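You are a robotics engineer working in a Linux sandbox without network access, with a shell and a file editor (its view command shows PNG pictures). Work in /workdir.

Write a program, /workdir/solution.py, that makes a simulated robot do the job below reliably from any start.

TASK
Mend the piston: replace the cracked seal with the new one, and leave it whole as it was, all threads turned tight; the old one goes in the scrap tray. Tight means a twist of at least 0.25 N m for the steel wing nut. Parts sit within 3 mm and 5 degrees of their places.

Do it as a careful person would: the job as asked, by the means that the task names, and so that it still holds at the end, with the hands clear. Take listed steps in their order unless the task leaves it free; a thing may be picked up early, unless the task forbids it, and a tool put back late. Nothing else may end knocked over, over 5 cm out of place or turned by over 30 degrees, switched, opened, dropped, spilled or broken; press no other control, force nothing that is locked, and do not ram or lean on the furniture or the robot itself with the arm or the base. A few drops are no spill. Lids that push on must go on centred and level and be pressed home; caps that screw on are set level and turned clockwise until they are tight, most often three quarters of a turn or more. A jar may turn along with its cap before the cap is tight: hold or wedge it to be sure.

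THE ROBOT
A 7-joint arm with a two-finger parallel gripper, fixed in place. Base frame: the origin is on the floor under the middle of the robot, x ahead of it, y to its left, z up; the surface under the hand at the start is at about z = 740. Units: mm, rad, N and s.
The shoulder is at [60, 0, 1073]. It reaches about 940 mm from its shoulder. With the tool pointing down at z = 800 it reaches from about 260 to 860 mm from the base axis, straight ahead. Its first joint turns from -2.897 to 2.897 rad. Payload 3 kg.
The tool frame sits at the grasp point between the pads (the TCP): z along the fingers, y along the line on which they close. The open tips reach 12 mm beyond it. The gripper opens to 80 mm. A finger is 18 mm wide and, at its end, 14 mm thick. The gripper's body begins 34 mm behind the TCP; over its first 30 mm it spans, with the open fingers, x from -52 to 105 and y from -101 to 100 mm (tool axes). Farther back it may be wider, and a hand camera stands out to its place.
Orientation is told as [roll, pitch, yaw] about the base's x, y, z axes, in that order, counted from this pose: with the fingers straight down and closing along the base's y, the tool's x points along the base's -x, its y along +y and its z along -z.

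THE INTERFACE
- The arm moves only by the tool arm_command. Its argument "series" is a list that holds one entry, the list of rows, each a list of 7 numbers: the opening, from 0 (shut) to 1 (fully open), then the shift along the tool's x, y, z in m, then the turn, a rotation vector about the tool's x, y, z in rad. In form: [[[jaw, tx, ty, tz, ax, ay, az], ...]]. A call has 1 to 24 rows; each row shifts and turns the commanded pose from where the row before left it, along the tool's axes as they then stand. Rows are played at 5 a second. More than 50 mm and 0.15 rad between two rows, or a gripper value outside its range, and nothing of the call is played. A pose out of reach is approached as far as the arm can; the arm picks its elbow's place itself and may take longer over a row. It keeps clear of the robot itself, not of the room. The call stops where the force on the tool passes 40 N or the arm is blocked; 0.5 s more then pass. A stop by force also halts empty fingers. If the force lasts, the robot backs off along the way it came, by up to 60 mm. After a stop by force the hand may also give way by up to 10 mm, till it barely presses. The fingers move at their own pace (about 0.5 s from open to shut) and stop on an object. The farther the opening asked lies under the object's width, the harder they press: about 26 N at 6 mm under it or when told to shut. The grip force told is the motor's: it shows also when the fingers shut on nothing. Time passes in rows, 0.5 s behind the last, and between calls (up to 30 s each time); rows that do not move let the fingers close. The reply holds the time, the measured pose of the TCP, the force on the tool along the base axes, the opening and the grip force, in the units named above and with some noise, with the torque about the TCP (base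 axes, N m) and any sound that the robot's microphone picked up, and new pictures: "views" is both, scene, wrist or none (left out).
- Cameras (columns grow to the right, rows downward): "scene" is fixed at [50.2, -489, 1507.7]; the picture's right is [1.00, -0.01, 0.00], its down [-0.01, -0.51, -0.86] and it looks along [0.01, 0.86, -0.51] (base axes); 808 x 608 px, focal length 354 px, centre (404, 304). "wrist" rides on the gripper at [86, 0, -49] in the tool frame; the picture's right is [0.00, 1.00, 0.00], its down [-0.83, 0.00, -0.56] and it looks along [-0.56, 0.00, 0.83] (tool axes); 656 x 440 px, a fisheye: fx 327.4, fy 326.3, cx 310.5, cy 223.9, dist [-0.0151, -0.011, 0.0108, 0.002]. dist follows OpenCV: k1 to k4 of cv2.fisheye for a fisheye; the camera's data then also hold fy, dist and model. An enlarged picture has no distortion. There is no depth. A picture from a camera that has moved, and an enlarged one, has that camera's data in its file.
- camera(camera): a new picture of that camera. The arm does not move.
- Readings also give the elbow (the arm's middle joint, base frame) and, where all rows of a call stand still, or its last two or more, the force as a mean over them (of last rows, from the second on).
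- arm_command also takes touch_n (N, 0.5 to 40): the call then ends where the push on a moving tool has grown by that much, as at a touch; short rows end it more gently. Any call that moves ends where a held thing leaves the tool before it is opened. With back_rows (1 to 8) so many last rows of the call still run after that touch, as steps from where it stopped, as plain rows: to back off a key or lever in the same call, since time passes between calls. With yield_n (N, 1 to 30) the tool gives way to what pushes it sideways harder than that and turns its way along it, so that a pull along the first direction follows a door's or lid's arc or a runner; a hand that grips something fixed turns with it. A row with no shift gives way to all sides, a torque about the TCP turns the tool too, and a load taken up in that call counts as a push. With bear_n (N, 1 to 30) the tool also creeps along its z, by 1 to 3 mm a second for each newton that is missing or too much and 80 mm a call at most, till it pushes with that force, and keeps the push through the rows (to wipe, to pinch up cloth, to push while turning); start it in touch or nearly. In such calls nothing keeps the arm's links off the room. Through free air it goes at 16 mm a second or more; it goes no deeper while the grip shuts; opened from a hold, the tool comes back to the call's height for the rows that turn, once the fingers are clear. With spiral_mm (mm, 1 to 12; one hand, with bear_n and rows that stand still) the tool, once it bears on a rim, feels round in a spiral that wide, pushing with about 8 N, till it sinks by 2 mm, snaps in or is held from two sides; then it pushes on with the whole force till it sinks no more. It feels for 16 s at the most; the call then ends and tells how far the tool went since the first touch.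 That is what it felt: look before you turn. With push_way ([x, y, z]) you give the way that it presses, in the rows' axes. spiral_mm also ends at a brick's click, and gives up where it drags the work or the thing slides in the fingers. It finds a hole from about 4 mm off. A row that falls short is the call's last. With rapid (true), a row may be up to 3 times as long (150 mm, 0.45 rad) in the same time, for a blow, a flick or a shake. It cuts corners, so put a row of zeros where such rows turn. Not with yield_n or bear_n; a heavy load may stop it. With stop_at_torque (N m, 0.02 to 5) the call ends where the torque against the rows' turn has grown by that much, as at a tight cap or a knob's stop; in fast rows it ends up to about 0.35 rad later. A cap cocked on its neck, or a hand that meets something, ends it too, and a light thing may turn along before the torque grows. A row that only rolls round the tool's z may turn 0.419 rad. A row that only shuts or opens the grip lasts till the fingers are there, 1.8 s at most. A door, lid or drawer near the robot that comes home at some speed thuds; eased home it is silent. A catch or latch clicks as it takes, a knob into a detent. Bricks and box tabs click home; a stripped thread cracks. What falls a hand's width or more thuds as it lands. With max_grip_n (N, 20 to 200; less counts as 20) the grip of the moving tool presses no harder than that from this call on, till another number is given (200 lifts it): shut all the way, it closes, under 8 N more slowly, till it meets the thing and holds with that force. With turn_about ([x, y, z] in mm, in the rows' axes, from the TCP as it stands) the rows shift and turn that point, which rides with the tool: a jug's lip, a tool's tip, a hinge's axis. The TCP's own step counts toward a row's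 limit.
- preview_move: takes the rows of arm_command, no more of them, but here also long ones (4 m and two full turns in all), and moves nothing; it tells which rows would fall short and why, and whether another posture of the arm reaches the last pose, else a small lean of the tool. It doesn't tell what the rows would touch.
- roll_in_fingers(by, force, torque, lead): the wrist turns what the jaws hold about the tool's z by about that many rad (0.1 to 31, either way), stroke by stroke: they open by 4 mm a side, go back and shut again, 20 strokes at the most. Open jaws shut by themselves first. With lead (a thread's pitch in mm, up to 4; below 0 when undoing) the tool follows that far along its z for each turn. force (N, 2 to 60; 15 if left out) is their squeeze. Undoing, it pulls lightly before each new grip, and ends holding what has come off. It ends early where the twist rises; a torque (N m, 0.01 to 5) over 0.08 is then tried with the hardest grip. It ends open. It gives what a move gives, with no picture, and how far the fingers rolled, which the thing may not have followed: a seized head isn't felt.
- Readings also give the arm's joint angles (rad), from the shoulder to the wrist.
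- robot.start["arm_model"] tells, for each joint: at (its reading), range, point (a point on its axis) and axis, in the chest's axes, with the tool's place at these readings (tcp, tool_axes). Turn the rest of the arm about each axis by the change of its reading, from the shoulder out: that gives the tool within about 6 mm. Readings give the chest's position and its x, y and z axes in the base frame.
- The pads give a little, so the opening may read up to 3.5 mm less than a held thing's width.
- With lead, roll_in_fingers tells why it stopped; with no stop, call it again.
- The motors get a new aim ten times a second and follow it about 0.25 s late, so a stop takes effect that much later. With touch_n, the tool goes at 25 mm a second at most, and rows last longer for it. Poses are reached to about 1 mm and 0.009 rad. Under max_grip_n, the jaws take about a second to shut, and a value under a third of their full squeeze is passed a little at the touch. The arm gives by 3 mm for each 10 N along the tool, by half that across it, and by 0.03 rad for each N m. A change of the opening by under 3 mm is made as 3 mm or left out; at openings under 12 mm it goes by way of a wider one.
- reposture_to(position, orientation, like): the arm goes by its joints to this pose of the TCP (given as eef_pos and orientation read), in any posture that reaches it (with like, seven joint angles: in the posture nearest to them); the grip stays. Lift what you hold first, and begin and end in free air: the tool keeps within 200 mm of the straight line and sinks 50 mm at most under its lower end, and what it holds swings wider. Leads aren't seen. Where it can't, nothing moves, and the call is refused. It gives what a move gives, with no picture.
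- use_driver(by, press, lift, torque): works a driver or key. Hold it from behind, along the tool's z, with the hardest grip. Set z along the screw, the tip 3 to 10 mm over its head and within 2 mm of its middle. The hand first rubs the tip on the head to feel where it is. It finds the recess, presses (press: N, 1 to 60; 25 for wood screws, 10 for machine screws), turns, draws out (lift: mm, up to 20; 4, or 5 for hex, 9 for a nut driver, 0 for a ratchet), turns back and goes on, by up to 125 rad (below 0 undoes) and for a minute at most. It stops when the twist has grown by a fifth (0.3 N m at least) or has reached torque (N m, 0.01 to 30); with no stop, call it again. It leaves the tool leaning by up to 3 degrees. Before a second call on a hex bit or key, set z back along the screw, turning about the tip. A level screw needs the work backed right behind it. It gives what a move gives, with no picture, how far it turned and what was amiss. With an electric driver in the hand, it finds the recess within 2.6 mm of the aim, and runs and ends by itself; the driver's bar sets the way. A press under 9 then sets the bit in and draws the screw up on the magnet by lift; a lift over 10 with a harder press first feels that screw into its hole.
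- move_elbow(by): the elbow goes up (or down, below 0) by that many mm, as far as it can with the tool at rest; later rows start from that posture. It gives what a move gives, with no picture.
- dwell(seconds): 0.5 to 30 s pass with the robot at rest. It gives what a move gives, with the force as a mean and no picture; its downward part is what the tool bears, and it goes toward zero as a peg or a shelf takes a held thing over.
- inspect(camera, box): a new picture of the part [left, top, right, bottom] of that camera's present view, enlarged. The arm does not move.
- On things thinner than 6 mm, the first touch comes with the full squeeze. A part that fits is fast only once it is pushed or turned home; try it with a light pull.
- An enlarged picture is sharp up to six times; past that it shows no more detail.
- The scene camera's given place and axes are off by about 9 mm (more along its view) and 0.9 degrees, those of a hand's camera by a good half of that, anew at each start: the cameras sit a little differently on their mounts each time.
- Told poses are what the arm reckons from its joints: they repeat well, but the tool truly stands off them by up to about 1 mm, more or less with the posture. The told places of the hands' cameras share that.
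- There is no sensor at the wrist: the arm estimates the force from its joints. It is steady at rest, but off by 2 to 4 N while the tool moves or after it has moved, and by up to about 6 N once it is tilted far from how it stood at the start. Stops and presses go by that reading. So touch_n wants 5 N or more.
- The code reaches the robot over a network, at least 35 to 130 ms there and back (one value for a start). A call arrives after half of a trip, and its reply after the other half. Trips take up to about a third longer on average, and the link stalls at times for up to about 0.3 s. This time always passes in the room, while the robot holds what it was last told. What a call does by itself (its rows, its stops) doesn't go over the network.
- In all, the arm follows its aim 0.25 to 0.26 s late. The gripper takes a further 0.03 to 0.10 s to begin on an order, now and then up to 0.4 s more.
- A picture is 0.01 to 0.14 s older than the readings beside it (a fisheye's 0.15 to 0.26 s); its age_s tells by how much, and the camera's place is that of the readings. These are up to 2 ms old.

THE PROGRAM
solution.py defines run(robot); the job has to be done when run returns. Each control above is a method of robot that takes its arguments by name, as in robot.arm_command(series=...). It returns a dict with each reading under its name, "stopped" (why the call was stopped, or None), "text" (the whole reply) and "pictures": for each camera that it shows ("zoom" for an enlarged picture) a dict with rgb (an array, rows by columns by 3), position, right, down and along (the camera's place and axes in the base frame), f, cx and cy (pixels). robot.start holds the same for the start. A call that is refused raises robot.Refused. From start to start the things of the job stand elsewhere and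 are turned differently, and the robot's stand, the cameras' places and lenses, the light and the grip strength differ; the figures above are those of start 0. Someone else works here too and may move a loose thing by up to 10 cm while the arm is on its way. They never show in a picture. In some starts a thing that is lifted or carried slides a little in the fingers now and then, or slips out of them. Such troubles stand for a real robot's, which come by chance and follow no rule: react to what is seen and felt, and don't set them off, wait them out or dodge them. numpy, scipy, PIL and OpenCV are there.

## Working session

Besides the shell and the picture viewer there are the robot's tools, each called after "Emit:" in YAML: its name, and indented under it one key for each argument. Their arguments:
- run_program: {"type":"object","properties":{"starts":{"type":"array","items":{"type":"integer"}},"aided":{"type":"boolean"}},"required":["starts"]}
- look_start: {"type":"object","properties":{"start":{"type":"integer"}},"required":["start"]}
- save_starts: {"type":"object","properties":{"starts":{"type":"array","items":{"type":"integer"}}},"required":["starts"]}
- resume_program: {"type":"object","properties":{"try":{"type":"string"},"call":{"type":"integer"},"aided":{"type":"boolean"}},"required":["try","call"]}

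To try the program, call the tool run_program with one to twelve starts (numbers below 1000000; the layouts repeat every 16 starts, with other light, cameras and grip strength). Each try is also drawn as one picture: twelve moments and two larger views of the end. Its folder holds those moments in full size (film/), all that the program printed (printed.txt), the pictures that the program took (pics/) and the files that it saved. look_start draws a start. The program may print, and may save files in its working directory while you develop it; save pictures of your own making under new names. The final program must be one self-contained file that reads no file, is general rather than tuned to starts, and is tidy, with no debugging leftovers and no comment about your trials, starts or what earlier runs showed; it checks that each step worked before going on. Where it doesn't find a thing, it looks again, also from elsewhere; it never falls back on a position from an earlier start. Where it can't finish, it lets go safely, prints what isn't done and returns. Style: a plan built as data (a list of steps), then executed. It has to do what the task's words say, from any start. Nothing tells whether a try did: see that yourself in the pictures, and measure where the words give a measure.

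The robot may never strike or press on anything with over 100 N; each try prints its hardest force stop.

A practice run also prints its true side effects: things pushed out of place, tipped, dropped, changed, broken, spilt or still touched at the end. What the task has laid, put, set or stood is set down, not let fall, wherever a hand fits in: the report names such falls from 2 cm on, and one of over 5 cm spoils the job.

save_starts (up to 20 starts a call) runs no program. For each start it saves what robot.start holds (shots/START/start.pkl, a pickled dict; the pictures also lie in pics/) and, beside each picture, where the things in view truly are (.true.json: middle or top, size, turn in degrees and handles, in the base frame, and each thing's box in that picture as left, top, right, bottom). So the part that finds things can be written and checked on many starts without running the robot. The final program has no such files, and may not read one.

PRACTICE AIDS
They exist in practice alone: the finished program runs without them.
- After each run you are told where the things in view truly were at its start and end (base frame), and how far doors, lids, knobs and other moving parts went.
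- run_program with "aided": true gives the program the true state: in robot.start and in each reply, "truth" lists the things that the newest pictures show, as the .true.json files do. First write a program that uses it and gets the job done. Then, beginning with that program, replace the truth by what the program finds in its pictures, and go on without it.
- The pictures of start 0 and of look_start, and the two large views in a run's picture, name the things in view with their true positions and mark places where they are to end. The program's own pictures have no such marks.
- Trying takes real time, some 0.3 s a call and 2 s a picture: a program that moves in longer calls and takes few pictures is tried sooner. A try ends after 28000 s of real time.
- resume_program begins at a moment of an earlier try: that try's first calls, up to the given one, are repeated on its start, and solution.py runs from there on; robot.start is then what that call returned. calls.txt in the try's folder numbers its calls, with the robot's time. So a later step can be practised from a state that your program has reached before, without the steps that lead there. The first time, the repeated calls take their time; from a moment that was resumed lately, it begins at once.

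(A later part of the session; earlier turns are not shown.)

View /tmp/v.png

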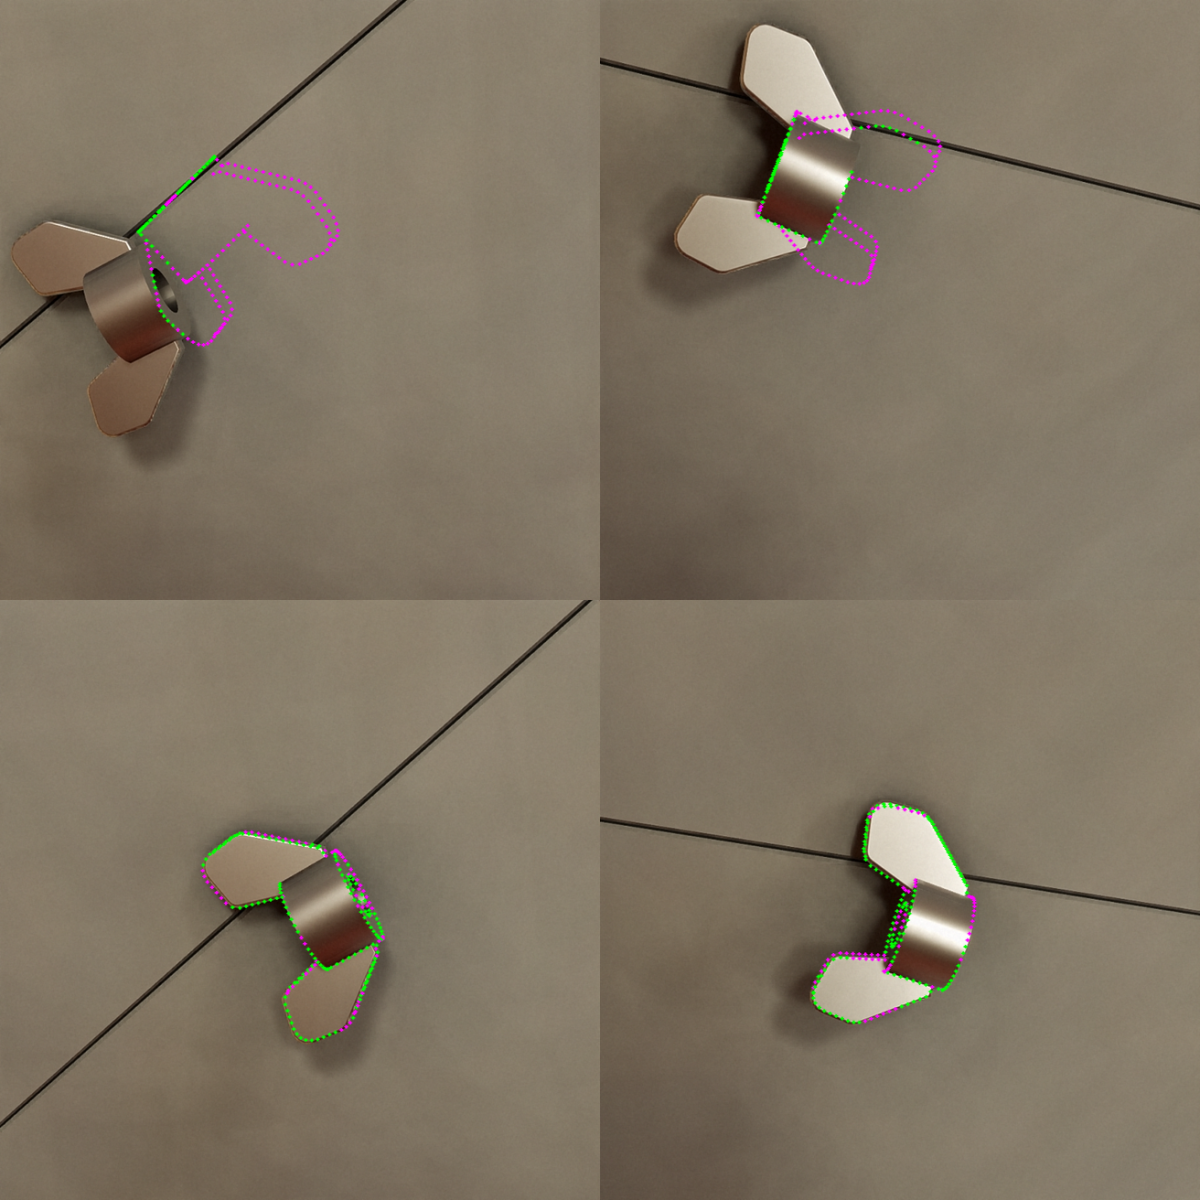

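```bash
cd /workdir && wc -l src/*.py && cat dev/build.sh && cat src/a_head.py src/b_shapes.py
```

```text
  143 src/a_head.py
  244 src/b_shapes.py
  158 src/c_vision.py
  164 src/d_arm.py
   89 src/e_bench.py
  219 src/f_scene.py
  319 src/g_job.py
   50 src/h_plan.py
 1386 total
#!/bin/bash
cd /workdir; cat src/*.py > /tmp/clean.py
if [ "$1" = final ]; then cp /tmp/clean.py solution.py; else cat /tmp/clean.py dev/hook.py $1 > solution.py; fi
python3 -c "exec(open('/workdir/solution.py').read().replace(\"open('log.txt', 'a')\",'None'))" && wc -l /tmp/clean.py
"""Replace the cracked seal of a pump piston that stands in a bench clamp.

The wing nut and the follower are set aside, the cracked seal goes in the scrap
tray, and the new seal, the follower and the nut go back on the rod.  Things are
found by colour in a plan view of the bench and then measured by fitting their
outlines to enlarged pictures of the wrist camera.  Units: mm, rad, N.
"""
from dataclasses import dataclass, replace
from functools import cached_property, lru_cache
from itertools import product

import cv2
import numpy as np
from numpy.linalg import inv, norm
from scipy.spatial.transform import Rotation


class Trouble(Exception):
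    """A step did not go as meant; it can be tried again."""


class Slip(Trouble):
    def __init__(self, part):
        super().__init__(f"the {part.name} slipped out of the fingers")
        self.part = part


# ---------------------------------------------------------------- geometry

UP = np.array([0.0, 0.0, 1.0])
FINGERS_DOWN = np.diag([-1.0, 1.0, -1.0])
SHOULDER = np.array([60.0, 0.0, 1073.0])
MID_YAW = np.pi / 4         # hand's yaw, from the arm's bearing, with the last joint in mid range
YAW_SWING = 2.6             # usable turn to either side of that


def frame(place=(0, 0, 0), axes=None):
    pose = np.eye(4)
    pose[:3, 3] = place
    if axes is not None:
        pose[:3, :3] = axes
    return pose


def turn(vector):
    return Rotation.from_rotvec(vector).as_matrix()


def turn_of(pose):
    return Rotation.from_matrix(pose[:3, :3]).as_rotvec()


def carry(pose, points):
    return points @ pose[:3, :3].T + pose[:3, 3]


def shifted(pose, by):
    return frame(pose[:3, 3] + by, pose[:3, :3])


def raised(pose, by):
    return shifted(pose, by * UP)


def spun(pose, about, angle):
    """The pose turned about the plumb line through a place."""
    return frame(about + turn(angle * UP) @ (pose[:3, 3] - about), turn(angle * UP) @ pose[:3, :3])


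def nudged(pose, change):
    """The pose shifted by change[:3] and turned about its own origin by change[3:]."""
    return frame(pose[:3, 3] + change[:3], turn(change[3:6]) @ pose[:3, :3])


def unit(vectors):
    return vectors / np.maximum(norm(vectors, axis=-1, keepdims=True), 1e-9)


def heading(angle):
    return np.array([np.cos(angle), np.sin(angle), 0.0])


def wrap(angle, period=2 * np.pi):
    return (angle + period / 2) % period - period / 2


def apart(a, b):
    """Distance in plan."""
    return norm(np.asarray(a)[..., :2] - np.asarray(b)[..., :2], axis=-1)


def bearing(place):
    return np.arctan2(place[1] - SHOULDER[1], place[0] - SHOULDER[0])


def swing(a, b):
    """The shortest rotation vector that takes direction a to direction b."""
    across = np.cross(a, b)
    return unit(across) * np.arctan2(norm(across), a @ b)


def yaw_of(pose):
    return np.arctan2(pose[1, 0], pose[0, 0])


def fallen(pose):
    return pose[2, 2] < 0.7


def tool_pose(place, yaw, lean=(0, 0, 0)):
    return frame(place, turn(lean) @ turn(yaw * UP) @ FINGERS_DOWN)


def yaw_and_lean(tool):
    """The inverse of tool_pose, with the yaw counted as the last joint reaches it."""
    lean = swing(-UP, tool[:3, 2])
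    middle = bearing(tool[:3, 3]) + MID_YAW
    return middle + wrap(yaw_of(turn(-lean) @ tool[:3, :3] @ FINGERS_DOWN) - middle), lean


def in_reach(tool):
    flange = tool[:3, 3] - 207 * tool[:3, 2] - SHOULDER
    wrist = flange - 88 * unit(flange - (flange @ tool[:3, 2]) * tool[:3, 2])
    twist = yaw_and_lean(tool)[0] - bearing(tool[:3, 3]) - MID_YAW
    return norm(wrist) < 708 and apart(tool[:3, 3], SHOULDER) > 270 and abs(twist) < YAW_SWING


def way(start, goal, pace, twist):
    """Tool poses from start to goal in even steps, round the robot and within the last joint's range."""
    a, b = (np.r_[bearing(pose[:3, 3]), apart(pose[:3, 3], SHOULDER), pose[2, 3], np.hstack(yaw_and_lean(pose))]
            for pose in (start, goal))
    length = norm((b - a)[:3] * [max(a[1], b[1]), 1, 1])
    count = int(np.ceil(max(length / pace, (abs(b[3] - a[3]) + norm(b[4:] - a[4:])) / twist, 1) - 1e-6))
    return [tool_pose([*(SHOULDER + radius * heading(angle))[:2], z], yaw, lean)
            for angle, radius, z, yaw, *lean in np.linspace(a, b, count + 1)[1:]]


def grid(*spans):
    """All combinations of values from -span to span, for each (span, step)."""
    axes = [np.arange(-np.floor(span / step), np.floor(span / step) + 1) * step for span, step in spans]
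    return np.stack(np.meshgrid(*axes, indexing="ij"), -1).reshape(-1, len(spans))


# ------------------------------------------------------------------ shapes

class Shape:
    """A rigid thing: outlines (r, z) turned about z, straight edges, solid blocks and a pair of wings."""

    CELL, FLOOR = 0.1, -60.0    # of the (r, z) sections

    def __init__(self, outlines=(), wires=(), blocks=(), wing=None, spacing=1.5):
        self.outlines = [np.array(outline, float) for outline in outlines]
        self.blocks = np.array(blocks, float).reshape(-1, 2, 3)
        self.wing = None if wing is None else np.array(wing, float)
        self.wires = list(wires)
        self.spacing = spacing
        if wing is not None:
            for side, face in product((-1, 1), (-WING_HALF, WING_HALF)):
                corners = [(side * x, face, z) for x, z in wing]
                self.wires += zip(corners, corners[1:])

    def _section(self, outlines):
        mask = np.zeros((1400, 320), np.uint8)
        for outline in outlines:
            cv2.fillPoly(mask, [np.round((outline - [0, self.FLOOR]) / self.CELL).astype(np.int32)], 1)
        return cv2.erode(mask, np.ones((7, 7), np.uint8)) > 0

    @cached_property
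    def _sections(self):
        return self._section(self.outlines), self._section([] if self.wing is None else [self.wing])

    def _solid(self, points):
        """Whether each point lies within an outline or a wing."""
        x, y, z = np.moveaxis(points, -1, 0)
        body, wing = self._sections
        row = np.clip((z - self.FLOOR) / self.CELL + 0.5, 0, body.shape[0] - 1).astype(int)
        radius, span = (np.minimum(r / self.CELL + 0.5, body.shape[1] - 1).astype(int)
                        for r in (np.hypot(x, y), abs(x)))
        return body[row, radius] | wing[row, span] & (abs(y) < WING_HALF)

    def distance(self, points):
        """From each point to the nearest block."""
        points = points[..., None, :]
        beyond = np.maximum(np.maximum(self.blocks[:, 0] - points, points - self.blocks[:, 1]), 0)
        return norm(beyond, axis=-1).min(-1)

    def hides(self, eye, points, margin=0.0):
        """Whether the thing, with its blocks grown by the margin, lies between the eye and each point."""
        rate = 1 / (points - eye + 1e-9)
        hidden = np.zeros(len(points), bool)
        for low, high in self.blocks:
            a, b = (low - margin - eye) * rate, (high + margin - eye) * rate
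            hidden |= np.maximum(np.minimum(a, b).max(1), 0) < np.minimum(np.maximum(a, b).min(1), 1)
        if self.outlines:
            steps = 0.6 + 0.2 * np.arange(110)[:, None] ** 1.3
            hidden |= self._solid(points[:, None] + unit(eye - points)[:, None] * steps).any(1)
        return hidden

    def _along(self, a, b):
        a, b = np.array(a, float), np.array(b, float)
        count = max(1, round(norm(b - a) / self.spacing))
        return a + np.outer((np.arange(count) + 0.5) / count, b - a), np.tile(unit(b - a), (count, 1))

    def _ring(self, radius, z):
        angle = np.linspace(0, 2 * np.pi, round(2 * np.pi * radius / self.spacing), endpoint=False)
        outward = np.column_stack([np.cos(angle), np.sin(angle), 0 * angle])
        return radius * outward + z * UP, np.cross(UP, outward)

    def _corners(self, sharp):
        """The outlines' sharp or blunt corners, each with the directions of the two sides that meet there."""
        for outline in self.outlines:
            sides = unit(np.roll(outline, -1, 0) - outline)
            for corner, before, after in zip(outline, np.roll(sides, 1, 0), sides):
                if corner[0] > 0 and (before @ after < 0.76) == sharp:
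                    yield corner, before, after

    @cached_property
    def creases(self):
        """Points on the sharp edges, and the edges' directions there."""
        pieces = [self._along(a, b) for a, b in self.wires]
        pieces += [self._ring(*corner) for corner, _, _ in self._corners(sharp=True)]
        return [np.vstack(column) for column in zip(*pieces)]

    @cached_property
    def skin(self):
        """Points on all edges, sharp or blunt."""
        return np.vstack([self.creases[0], *(self._ring(*corner)[0] for corner, _, _ in self._corners(sharp=False))])

    @cached_property
    def ball(self):
        """The middle and the radius of a ball that holds the thing."""
        middle = (self.skin.min(0) + self.skin.max(0)) / 2
        return middle, norm(self.skin - middle, axis=1).max()

    def lowest(self, pose):
        return carry(pose, self.skin)[:, 2].min()

    def stood_on(self, place, axes):
        """The pose with these axes in which the thing rests on a place, with its middle over it."""
        pose = frame(axes=axes)
        return shifted(pose, place - [*carry(pose, self.ball[0])[:2], self.lowest(pose)])

    def edges(self, eye):
        """The sharp edges and the contours of the round faces, as seen from this place."""
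        pieces = [self.creases]
        for corner, *sides in self._corners(sharp=False):
            points, tangents = self._ring(*corner)
            outward, sight = np.cross(tangents, UP), eye - points
            facing = [((dz * outward - dr * UP) * sight).sum(1) > 0 for dr, dz in sides]
            pieces.append((points[facing[0] != facing[1]], tangents[facing[0] != facing[1]]))
        for outline in self.outlines:
            for (r0, z0), (r1, z1) in zip(outline, outline[1:]):
                if z1 - z0 < 2:
                    continue
                cosine = (r0 + (r1 - r0) * (eye[2] - z0) / (z1 - z0)) / max(np.hypot(*eye[:2]), 1e-6)
                for side in (-1, 1) if abs(cosine) < 1 else ():
                    outward = heading(np.arctan2(eye[1], eye[0]) + side * np.arccos(cosine))
                    pieces.append(self._along(r0 * outward + z0 * UP, r1 * outward + z1 * UP))
        return [np.vstack(column) for column in zip(*pieces)]


def lifted(outline, by):
    return [(r, z + by) for r, z in outline]


def rectangle(half_x, half_y, z, corner=13.0):
    """The four sides as wires, without the rounded corners."""
    x, y = half_x - corner, half_y - corner
    return ([((-x, s * half_y, z), (x, s * half_y, z)) for s in (-1, 1)]
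            + [((s * half_x, -y, z), (s * half_x, y, z)) for s in (-1, 1)])


def mirrored(blocks):
    """The blocks and their mirror images across y = 0."""
    return list(blocks) + [((x0, -y1, z0), (x1, -y0, z1)) for (x0, y0, z0), (x1, y1, z1) in blocks]


def hand(opening, extra=()):
    """The gripper in the tool frame: fingers, body, the box on its flank and the arm's last link."""
    y = opening / 2
    fingers = [((-9, y, -6), (9, y + 14.5, 12)), ((-9, y + 8, -16), (9, y + 27, -6)),
               ((-9, y + 16, -34), (9, y + 40, -16))]
    return Shape(blocks=mirrored(fingers) + [
        ((-24, -101, -55), (24, 101, -34)), ((-33, -104, -105), (33, 104, -55)),
        ((-52, -20, -95), (-20, 20, -38)), ((-46, -46, -165), (46, 46, -105)),
        ((-32, -90, -165), (32, 0, -105)), *extra])


def pads(opening):
    """The edges of the two finger pads that face the wrist camera."""
    wires = []
    for side in (-1, 1):
        edges = [((8.7, 9.36, -4.9), (8.7, 9.36, 7)), ((8.7, 14.24, -4.9), (8.7, 14.24, 7)),
                 ((8, 0.7, 10.07), (8, 9.5, 10.07)), ((8.7, 0.7, -5.6), (8.7, 9.5, -5.6)),
                 ((-8.7, 0.7, -5.6), (-8.7, 8, -5.6)), ((-8.2, -0.18, -5.6), (-4.5, -0.18, -5.6)),
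                 ((7.7, 8.28, -5.6), (-6.7, 8.28, -5.6))]
        wires += [[(x, side * (opening / 2 + y), z) for x, y, z in edge] for edge in edges]
    return Shape(wires=wires, spacing=0.8)


@dataclass(frozen=True, eq=False)
class Thing:
    """Something that stands on the bench; its frame has the origin in the middle of its foot."""
    name: str
    shape: Shape
    colour: str
    area: tuple             # least and greatest that it covers in a plan view, mm^2
    yaws: int               # headings to try within half a turn

    def standing(self, place):
        return [frame(place, turn(np.pi * k / self.yaws * UP)) for k in range(self.yaws)]


@dataclass(frozen=True)
class Hold:
    """A way to grip a part."""
    height: float           # of the TCP along the part's axis
    width: float            # between the pads
    yaws: tuple = ()        # of the hand from the part's x; none given means any
    offset: float = 0.0     # of the TCP from the part's axis, along the line on which the fingers close
    drag: float = 0.0       # the TCP stands this much farther out, and a closing finger pulls the part to it


@dataclass(frozen=True, eq=False)
class Part(Thing):
    """A part of the piston."""
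    seat: float             # height of its foot over the backing plate
    hold: Hold
    other_holds: tuple      # for where the hand has little room
    side_hold: Hold         # for when it has fallen over
    falls: tuple            # how it may then lie: its tilt about x, and its roll about its axis

    def lying(self, place):
        return [self.shape.stood_on(place, turn(yaw * UP) @ turn([tilt, 0, 0]) @ turn(roll * UP))
                for tilt, roll in self.falls for yaw in np.arange(36 if tilt < 3 else 1) * np.pi / 18]


WING_HALF = 2.0
WING = [(11, 2.2), (13, 2.2), (24, 15), (24.8, 17.5), (24, 25), (22.5, 27.4), (20, 28.1),
        (12.5, 26.6), (11, 25.2), (8, 14)]
CUP = Shape([[(5.75, 0), (23.3, 0), (27.1, 1.55), (28.35, 4.8), (28.4, 19), (26.85, 19), (22.9, 4), (5.75, 4)]])
NUT = Part("wing nut", Shape([[(5.15, 0), (11, 0), (11, 14), (5.15, 14)]], wing=WING), "dull", (250, 5000), 24,
           seat=34, hold=Hold(14, 22, (0,)),
           other_holds=(Hold(14, 22, (-0.55, -0.3, 0.3, 0.55)), Hold(24, 49, (np.pi / 2,))),
           side_hold=Hold(20, 48, (np.pi / 2,)), falls=((1.57, 0), (1.57, -0.3), (1.57, 0.3), (2.15, 0)))
FOLLOWER = Part("follower", Shape([[(5.5, 0), (22.85, 0), (22.85, 6), (12, 6), (12, 30), (5.5, 30)]]),
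                "orange", (400, 5000), 1, seat=4, hold=Hold(29, 24), other_holds=(),
                side_hold=Hold(22, 24, (np.pi / 2,)), falls=((2.0, 0), (np.pi, 0)))
OLD_SEAL = Part("cracked seal", CUP, "dull", (600, 7000), 1, seat=0, hold=Hold(19, 56.5),
                other_holds=tuple(Hold(20, 4.5, (), 26 * side, drag * side) for drag in (0, 26) for side in (1, -1)),
                side_hold=Hold(9, 56.5, (np.pi / 2,)), falls=((1.57, 0), (np.pi, 0)))
NEW_SEAL = replace(OLD_SEAL, name="new seal", colour="orange", area=(400, 7000))
TRAY = Thing("scrap tray", Shape(wires=rectangle(64.6, 54.6, 27.5) + rectangle(62.2, 52.2, 27) + rectangle(62.8, 52.8, 0),
                                 blocks=[((-62, -52, 1), (62, 52, 24))], spacing=3.0), "red", (5000, 30000), 12)
TRAY_FLOOR = 4.0

# The piston's frame has the origin on top of the backing plate and x along the nut's wings.
ROD_TOP = 48.0
ROD = [(0, 0), (4.8, 0), (4.8, 47.1), (3.9, ROD_TOP), (0, ROD_TOP)]
PLATE = [(0, -6), (25.95, -6), (25.95, 0), (0, 0)]
PLATE_OVER_BENCH = 76.0
THREAD_PITCH, THREAD_LENGTH = 1.5, 9.0
WING_LEAD = 0.45            # the nut turns this much past whole turns until it is tight
CLAMP = Shape([[(0, -76), (55, -76), (55, -62), (38, -62), (38, -30), (0, -30)]], spacing=4.0)
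CLAMP_AREA = (1500, 16000)


@lru_cache(None)
def piston_with(*parts):
    """The rod and the backing plate with these parts on their seats."""
    return Shape([PLATE, ROD] + [lifted(part.shape.outlines[0], part.seat) for part in parts],
                 wing=lifted(WING, NUT.seat) if NUT in parts else None)


def piston_bounds(*parts):
    """Blocks that hold the clamp and the piston with these parts."""
    blocks = [((-28, -28, -76), (28, 28, 19 if parts else 0)), ((-5, -5, 0), (5, 5, ROD_TOP))]
    blocks += [((-r, -r, 0), (r, r, top)) for part, r, top in ((FOLLOWER, 12, 34), (NUT, 24, 62)) if part in parts]
    return Shape(blocks=blocks)


WRIST = Shape(blocks=[((-55, -75, -280), (145, 75, -158))])     # in a tool frame with x toward the robot
CAMERA_BLOCK = (30, -24, -105), (106, 24, -34)
OVERHANGS = np.array([(106, 0, -34), (-52, 0, -38), (0, 101, -34), (0, -101, -34)])     # first to meet the bench
LOAD_BLOCK = (-30, -30, -16), (30, 30, 34)
```

```bash
cd /workdir && cat src/g_job.py src/h_plan.py
```

```text
# ----------------------------------------------------------------- the job

LEANS = np.arange(-6, 9) * 0.06         # about the line on which the fingers close
MOST_LEAN = 0.95                        # when a fallen part is stood up
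SWING_OPENING = 66.0                    # lets the fingers pass the nut's wings
STROKE_SWING = YAW_SWING - 0.05
BRISK, GENTLE, CREEP = 0.4, 0.131, 0.06     # turn per row
TIGHT = 0.58                            # N m as read, which leaves room for the reading's error


def yaws_at(place, along=()):
    """The hand's yaws to choose from: along these lines, or else any."""
    if len(along):
        return (np.array(along) + np.pi * np.arange(-2, 3)[:, None]).ravel()
    return bearing(place) + np.arange(-7, 14) * np.pi / 12


class Job(Scene):
    """The steps of the repair.  Each can be begun again after trouble."""

    def grasp(self, part, grip, hold):
        """Come down round a part and shut the fingers on it, which centres it between the pads."""
        self.arm.line_up(raised(grip, 32), within=1.0)
        if self.arm.feel_to(grip, push=8):
            raise Trouble(f"the fingers met something on their way to the {part.name}")
        self.arm.shut()
        if not max(hold.width - 5, 0.6) < self.arm.opening < hold.width + 3:
            raise Trouble(f"the fingers did not get hold of the {part.name}")
        pose = inv(self.arm.tool) @ self.poses[part]
        squared = turn(swing(pose[:3, 2], pose[:3, 2] * [1, 0, 1])) @ pose[:3, :3]
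        self.arm.load, self.in_hand = part, frame([pose[0, 3], -hold.offset, pose[2, 3]], squared)

    def grips(self, pose, hold, leans):
        """The tool poses for a hold; on a fallen part the hand leans toward the part's top."""
        along = () if pose[2, 2] < -0.9 else yaw_of(pose) + np.array(hold.yaws)
        for yaw, lean in product(yaws_at(pose[:3, 3], along), leans):
            across = heading(yaw + np.pi / 2)
            place = carry(pose, hold.height * UP) + (hold.offset + hold.drag) * across
            place[2] = max(place[2], self.bench.height + 13 + 6 * abs(lean))
            grip = tool_pose(place, yaw, lean * across)
            if grip[:2, 2] @ pose[:2, 2] < 0.1:
                yield grip

    def choose_grip(self, part, pose):
        """The tool pose, the opening to come with and the kind of hold: the first with room, or the roomiest."""
        if fallen(pose):
            options = product([part.side_hold], [16], ([-0.38], [0.5], [-0.2, 0.25], [0]))
        else:
            options = product((part.hold, *part.other_holds), (22, 10), [LEANS])
        choices = []
        for hold, spare, leans in options:
            opening = hold.width + spare + 2 * abs(hold.drag)
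            grip, room = self.roomiest(self.grips(pose, hold, leans), opening, apart_from=part)
            choices.append((room, grip, opening, hold))
            if room > 7:
                break
        room, *choice = max(choices, key=lambda choice: choice[0])
        if room < 1.5:
            raise Trouble(f"the hand does not fit in at the {part.name}")
        return choice

    def pick_up(self, part):
        """Take a loose part from the bench."""
        pose = self.locate(part)
        grip, opening, hold = self.choose_grip(part, pose)
        self.arm.open(opening)
        self.fly(raised(grip, 42))
        if not self.recognise(part, [pose], 5):
            raise Trouble(f"the {part.name} is no longer where it was")
        self.grasp(part, shifted(grip, self.poses[part][:3, 3] - pose[:3, 3]), hold)
        self.rise()

    def take_off(self, part):
        """Take the topmost part off the rod."""
        if part is NUT:
            self.unscrew()
        else:
            self.arm.open(part.hold.width + 22)
            self.fly(self.vantage(self.piston[:3, 3], 0, 170))
            if not self.see_on_rod(part, [self.poses[part]], 3):
                raise Trouble(f"the {part.name} is not seen on the rod")
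            place = self.poses[part][:3, 3] + part.hold.height * UP
            self.grasp(part, tool_pose(place, bearing(place)), part.hold)
            if not self.lift_off(part, pace=4, pull=15):
                self.arm.open(part.hold.width + 22)
                raise Trouble(f"the {part.name} does not come off the rod")
        self.rise()

    def lift_off(self, part, pace, pull):
        """Draw the gripped part up till it is clear of the rod; returns whether it came."""
        start, self.arm.load = self.arm.aim, part
        self.stack.remove(part)
        if self.arm.feel_to(raised(start, self.piston[2, 3] + ROD_TOP + 6 - self.foot_height()), pace, pull):
            self.arm.load = None
            self.stack.append(part)
            self.arm.feel_to(start)
        return self.arm.load is part

    def hold(self, part):
        if self.arm.load is not part:
            (self.take_off if part in self.stack else self.pick_up)(part)
        self.check_grip()

    def placing(self, place, yaw, tip=0.0):
        """The tool pose, with this yaw, that stands the load on a place: upright, or tipped to lessen the lean."""
        lean = yaw_and_lean(inv(self.in_hand))[1]
        tool = self.arm.load.shape.stood_on(place, turn(-tip * unit(lean))) @ inv(self.in_hand)
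        return spun(tool, place, yaw - yaw_and_lean(tool)[0])

    def foot_height(self):
        return self.arm.load.shape.lowest(self.arm.tool @ self.in_hand)

    def bring_over(self, place):
        """Bring the load over a place, as upright as the hand's room allows; returns how far it is tipped."""
        lean = norm(yaw_and_lean(inv(self.in_hand))[1])
        for tip in np.arange(max(lean - MOST_LEAN, 0), lean + 0.01, 0.06):
            goals = [self.placing(place, yaw, tip) for yaw in yaws_at(place)]
            goal, room = self.roomiest(goals, self.arm.opening + 10)
            if room > 2:
                self.fly(raised(goal, 40))
                self.check_grip()
                return tip
        raise Trouble(f"the hand does not fit in where the {self.arm.load.name} is to go")

    def set_down(self, place, tip):
        """Lower the load onto the place below it and let go; if it is tipped, it settles on its foot."""
        part = self.arm.load
        goal = self.placing(place, yaw_and_lean(self.arm.aim)[0], tip)
        if norm(turn_of(inv(self.arm.aim) @ goal)) > 0.1:
            raise Trouble(f"the {part.name} has turned in the fingers")
        self.arm.feel_to(raised(goal, -6))
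        if abs(self.foot_height() - place[2]) > 3:
            raise Trouble(f"the {part.name} did not come down where it should")
        self.poses[part] = frame(place)
        self.arm.open(self.arm.opening + 10)
        self.arm.move(raised(self.arm.aim, 45), pace=12)
        if not self.recognise(part, part.standing(place), 6 + 12 * tip):
            raise Trouble(f"the {part.name} does not stand where it was put")

    def set_aside(self, part):
        self.hold(part)
        spot = self.free_spot()
        for _ in range(3):
            self.fly(self.vantage(spot, 0, 200))
            self.look_round()
            if self.bench.room().flat[apart(self.bench.cells, spot).argmin()] > 60:
                break
            spot = self.free_spot()
        self.set_down(spot, self.bring_over(spot))

    def hold_square(self, part):
        """Have the part straight between the fingers, if need be by setting it down and taking it again."""
        self.hold(part)
        twisted = part is NUT and abs(self.in_hand[1, 0]) > 0.6
        if twisted or abs(self.in_hand[1, 3]) > 5 or self.in_hand[2, 2] > -np.cos(0.14):
            self.set_aside(part)
            self.hold(part)

    def scrap(self, part):
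        self.hold_square(part)
        tray = self.locate(TRAY)
        tip = self.bring_over(tray[:3, 3] + TRAY_FLOOR * UP)
        if not self.recognise(TRAY, [tray], 5):
            raise Trouble("the tray is no longer where it was")
        self.set_down(self.poses[TRAY][:3, 3] + TRAY_FLOOR * UP, tip)

    def put_on(self, part):
        """Bring a part over the rod, slide it down and let go; the nut goes as far as its thread."""
        self.hold_square(part)
        top = self.piston[:3, 3] + ROD_TOP * UP
        yaws = yaws_at(top, [yaw_of(self.piston) + WING_LEAD] if part is NUT else ())
        goal, _ = self.roomiest([self.placing(top + 40 * UP, yaw) for yaw in yaws], self.arm.opening)
        if goal is None:
            raise Trouble("the rod is out of reach")
        yaw = yaw_and_lean(goal)[0]
        self.fly(goal)
        for _ in range(3):
            self.arm.line_up(self.placing(top + 6 * UP, yaw), within=0.4)
            self.check_grip()
            if apart((self.arm.tool @ self.in_hand)[:3, 3], top) < 0.6:
                break
        rest = self.seat(part)[:3, 3] + (THREAD_LENGTH if part is NUT else 0) * UP
        self.arm.feel_to(self.placing(rest - 4 * UP, yaw), pace=3)
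        if self.foot_height() > top[2] - 2:
            self.arm.feel_for_hole()
        if self.foot_height() > rest[2] + 2.5:
            raise Trouble(f"the {part.name} did not go down the rod")
        self.poses[part] = self.arm.tool @ self.in_hand
        self.stack.append(part)
        self.arm.open(SWING_OPENING if part is NUT else part.hold.width + 22)

    def seated(self, part):
        """Whether a look shows the part on the rod, as far down as it slides."""
        if part not in self.stack:
            return False
        if part is NUT:
            return self.over_nut() < THREAD_LENGTH + 2
        self.fly(self.vantage(self.piston[:3, 3], 0, 160))
        if not self.see_on_rod(part, [self.poses[part]], 4):
            raise Trouble(f"the {part.name} is not seen on the rod")
        return abs(self.over_seat(part)) < 2

    def fit(self, part):
        if not self.seated(part):
            self.put_on(part)
            if not self.seated(part):
                raise Trouble(f"the {part.name} is not on its seat")

    # The wing nut

    def over_nut(self):
        """Open the fingers and measure the wings' heading; returns how far the nut stands over its seat."""
        if self.arm.jaws != SWING_OPENING:
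            self.arm.open(SWING_OPENING)
        if apart(self.arm.aim[:3, 3], self.piston[:3, 3]) > 5:
            self.fly(self.vantage(self.piston[:3, 3], 0, 180))
        if not (self.see_on_rod(NUT, [self.poses[NUT]], 1.5, least=0.7)
                or self.see_on_rod(NUT, NUT.standing(self.seat(NUT)[:3, 3] + 5 * UP), 9)):
            raise Trouble("the wing nut is not seen on the rod")
        return self.over_seat(NUT)

    def grip_nut(self, sense):
        """Grip the hub to undo the nut (sense 1) or to do it up (-1); returns the angle for one stroke."""
        place = np.r_[self.piston[:2, 3], self.poses[NUT][2, 3] + NUT.hold.height]
        first = bearing(place) + MID_YAW - sense * STROKE_SWING
        used = sense * (yaw_of(self.poses[NUT]) - first) % np.pi
        grip = tool_pose(place, first + sense * used)
        if norm(self.arm.aim[:3, 3] - place) < 5 and norm(yaw_and_lean(self.arm.aim)[1]) < 0.05:
            level = tool_pose(place, yaw_and_lean(self.arm.aim)[0])
            self.arm.play([level, *way(level, grip, 40, BRISK)])
            self.arm.shut()
        else:
            self.fly(raised(grip, 42))
            self.grasp(NUT, grip, NUT.hold)
        self.arm.load, self.in_hand = None, inv(grip) @ self.poses[NUT]
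        return sense * min(np.pi, 2 * STROKE_SWING - used)

    def turn_nut(self, angle, twist, **guards):
        """Turn the gripped nut along its thread; returns whether a guard ended the turn."""
        goal = raised(spun(self.arm.aim, self.piston[:3, 3], angle), THREAD_PITCH * angle / (2 * np.pi))
        stopped = self.arm.move(goal, twist=twist, **guards)
        self.poses[NUT] = self.arm.aim @ self.in_hand
        return stopped

    def unscrew(self):
        """Undo the nut till a light pull lifts it; it is then in the fingers."""
        for _ in range(24):
            height = self.over_nut()
            stroke = self.grip_nut(1)
            near_end = height > THREAD_LENGTH - 1.2
            if near_end and self.lift_off(NUT, pace=1.5, pull=8):
                return
            self.turn_nut(stroke, GENTLE if near_end or height < 0.5 else BRISK, stop_at_torque=0.9)
        raise Trouble("the wing nut does not come loose")

    def turn_home(self):
        """Turn on in small steps; the pads slip round the hub till the wings bear on the fingers."""
        for _ in range(22):
            if not in_reach(spun(self.arm.aim, self.piston[:3, 3], -CREEP)):
                break
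            self.turn_nut(-CREEP, GENTLE)
            if self.arm.reading["ft_torque"][2] > TIGHT - 0.15 and self.arm.twist() > TIGHT:
                return True
        return False

    def tighten(self):
        """Run the nut down to its seat and turn it till the twist is there."""
        for _ in range(30):
            near_seat = self.over_nut() < 2
            stopped = self.turn_nut(self.grip_nut(-1), GENTLE if near_seat else BRISK, stop_at_torque=0.4)
            if stopped and near_seat and self.turn_home():
                self.arm.open(SWING_OPENING)
                return
        raise Trouble("the wing nut does not get tight")

    # Before and after

    def survey(self):
        for lookout in self.lookouts()[:2]:
            self.look_round(lookout)

    def inspect_tray(self):
        """See that the cracked seal is still in the tray, or put it there."""
        seal = self.locate(OLD_SEAL)
        if (abs((inv(self.locate(TRAY)) @ seal)[:2, 3]) > 45).any():
            self.scrap(OLD_SEAL)

    def inspect_piston(self):
        self.fly(self.vantage(self.piston[:3, 3], 0, 180))
        if abs(self.over_nut()) > 1.5:
            raise Trouble("the wing nut is not down on the follower")

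    def stand_clear(self):
        self.fly(self.vantage(self.piston[:3, 3], 250, 330))

    def recover(self, trouble):
        """Free the hand and lift it clear, ready for another go; a lost part may have slid down the rod."""
        place = self.arm.tool[:3, 3]
        if isinstance(trouble, Slip):
            self.poses[trouble.part] = frame(self.bench.places(place[:2]))
        if self.arm.load is None and self.arm.jaws == 0:
            self.arm.open(self.arm.opening + 25)
        self.rise()
        if self.arm.load:
            yaw = wrap(yaw_and_lean(self.arm.aim)[0] - bearing(place) + 0.8, 2.0)
            self.fly(self.vantage(place, 40, 200, yaw))
        if isinstance(trouble, Slip) and apart(place, self.piston[:3, 3]) < 60:
            part = trouble.part
            self.arm.open(80)
            self.fly(self.vantage(self.piston[:3, 3], 0, 190))
            if self.see_on_rod(part, part.standing(self.piston[:3, 3] + 24 * UP), 26):
                self.stack.append(part)

    def let_go(self):
        if self.arm.load:
            self.set_aside(self.arm.load)
        self.rise()


@dataclass(frozen=True)
class Step:
    what: str
    action: callable
    things: tuple = ()


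PLAN = [
    Step("find the piston", Job.find_piston),
    Step("look over the bench", Job.survey),
    Step("find the new seal", Job.locate, (NEW_SEAL,)),
    Step("find the scrap tray", Job.locate, (TRAY,)),
    Step("undo the wing nut and set it aside", Job.set_aside, (NUT,)),
    Step("take off the follower and set it aside", Job.set_aside, (FOLLOWER,)),
    Step("put the cracked seal in the scrap tray", Job.scrap, (OLD_SEAL,)),
    Step("put the new seal on the rod", Job.fit, (NEW_SEAL,)),
    Step("put the follower back", Job.fit, (FOLLOWER,)),
    Step("put the wing nut back", Job.fit, (NUT,)),
    Step("turn the wing nut tight", Job.tighten),
    Step("check the piston", Job.inspect_piston),
    Step("check the scrap tray", Job.inspect_tray),
    Step("stand clear", Job.stand_clear),
]


def attempt(job, action, things=(), goes=8):
    """Do a step, beginning it again after trouble; returns the last trouble if it never went through."""
    trouble = None
    for _ in range(goes):
        try:
            if trouble:
                job.recover(trouble)
            action(job, *things)
            return None
        except (Trouble, job.arm.robot.Refused) as error:
            trouble = error
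            print(f"Trouble: {trouble}.")
    return trouble


def run(robot):
    job = Job(Arm(robot))
    for number, step in enumerate(PLAN):
        trouble = attempt(job, step.action, step.things)
        if trouble:
            attempt(job, Job.recover, (trouble,), goes=2)
            attempt(job, Job.let_go, goes=3)
            print("Not done:", "; ".join(left.what for left in PLAN[number:]) + ".")
            return
    print("The piston has its new seal, and the cracked one is in the scrap tray.")
```

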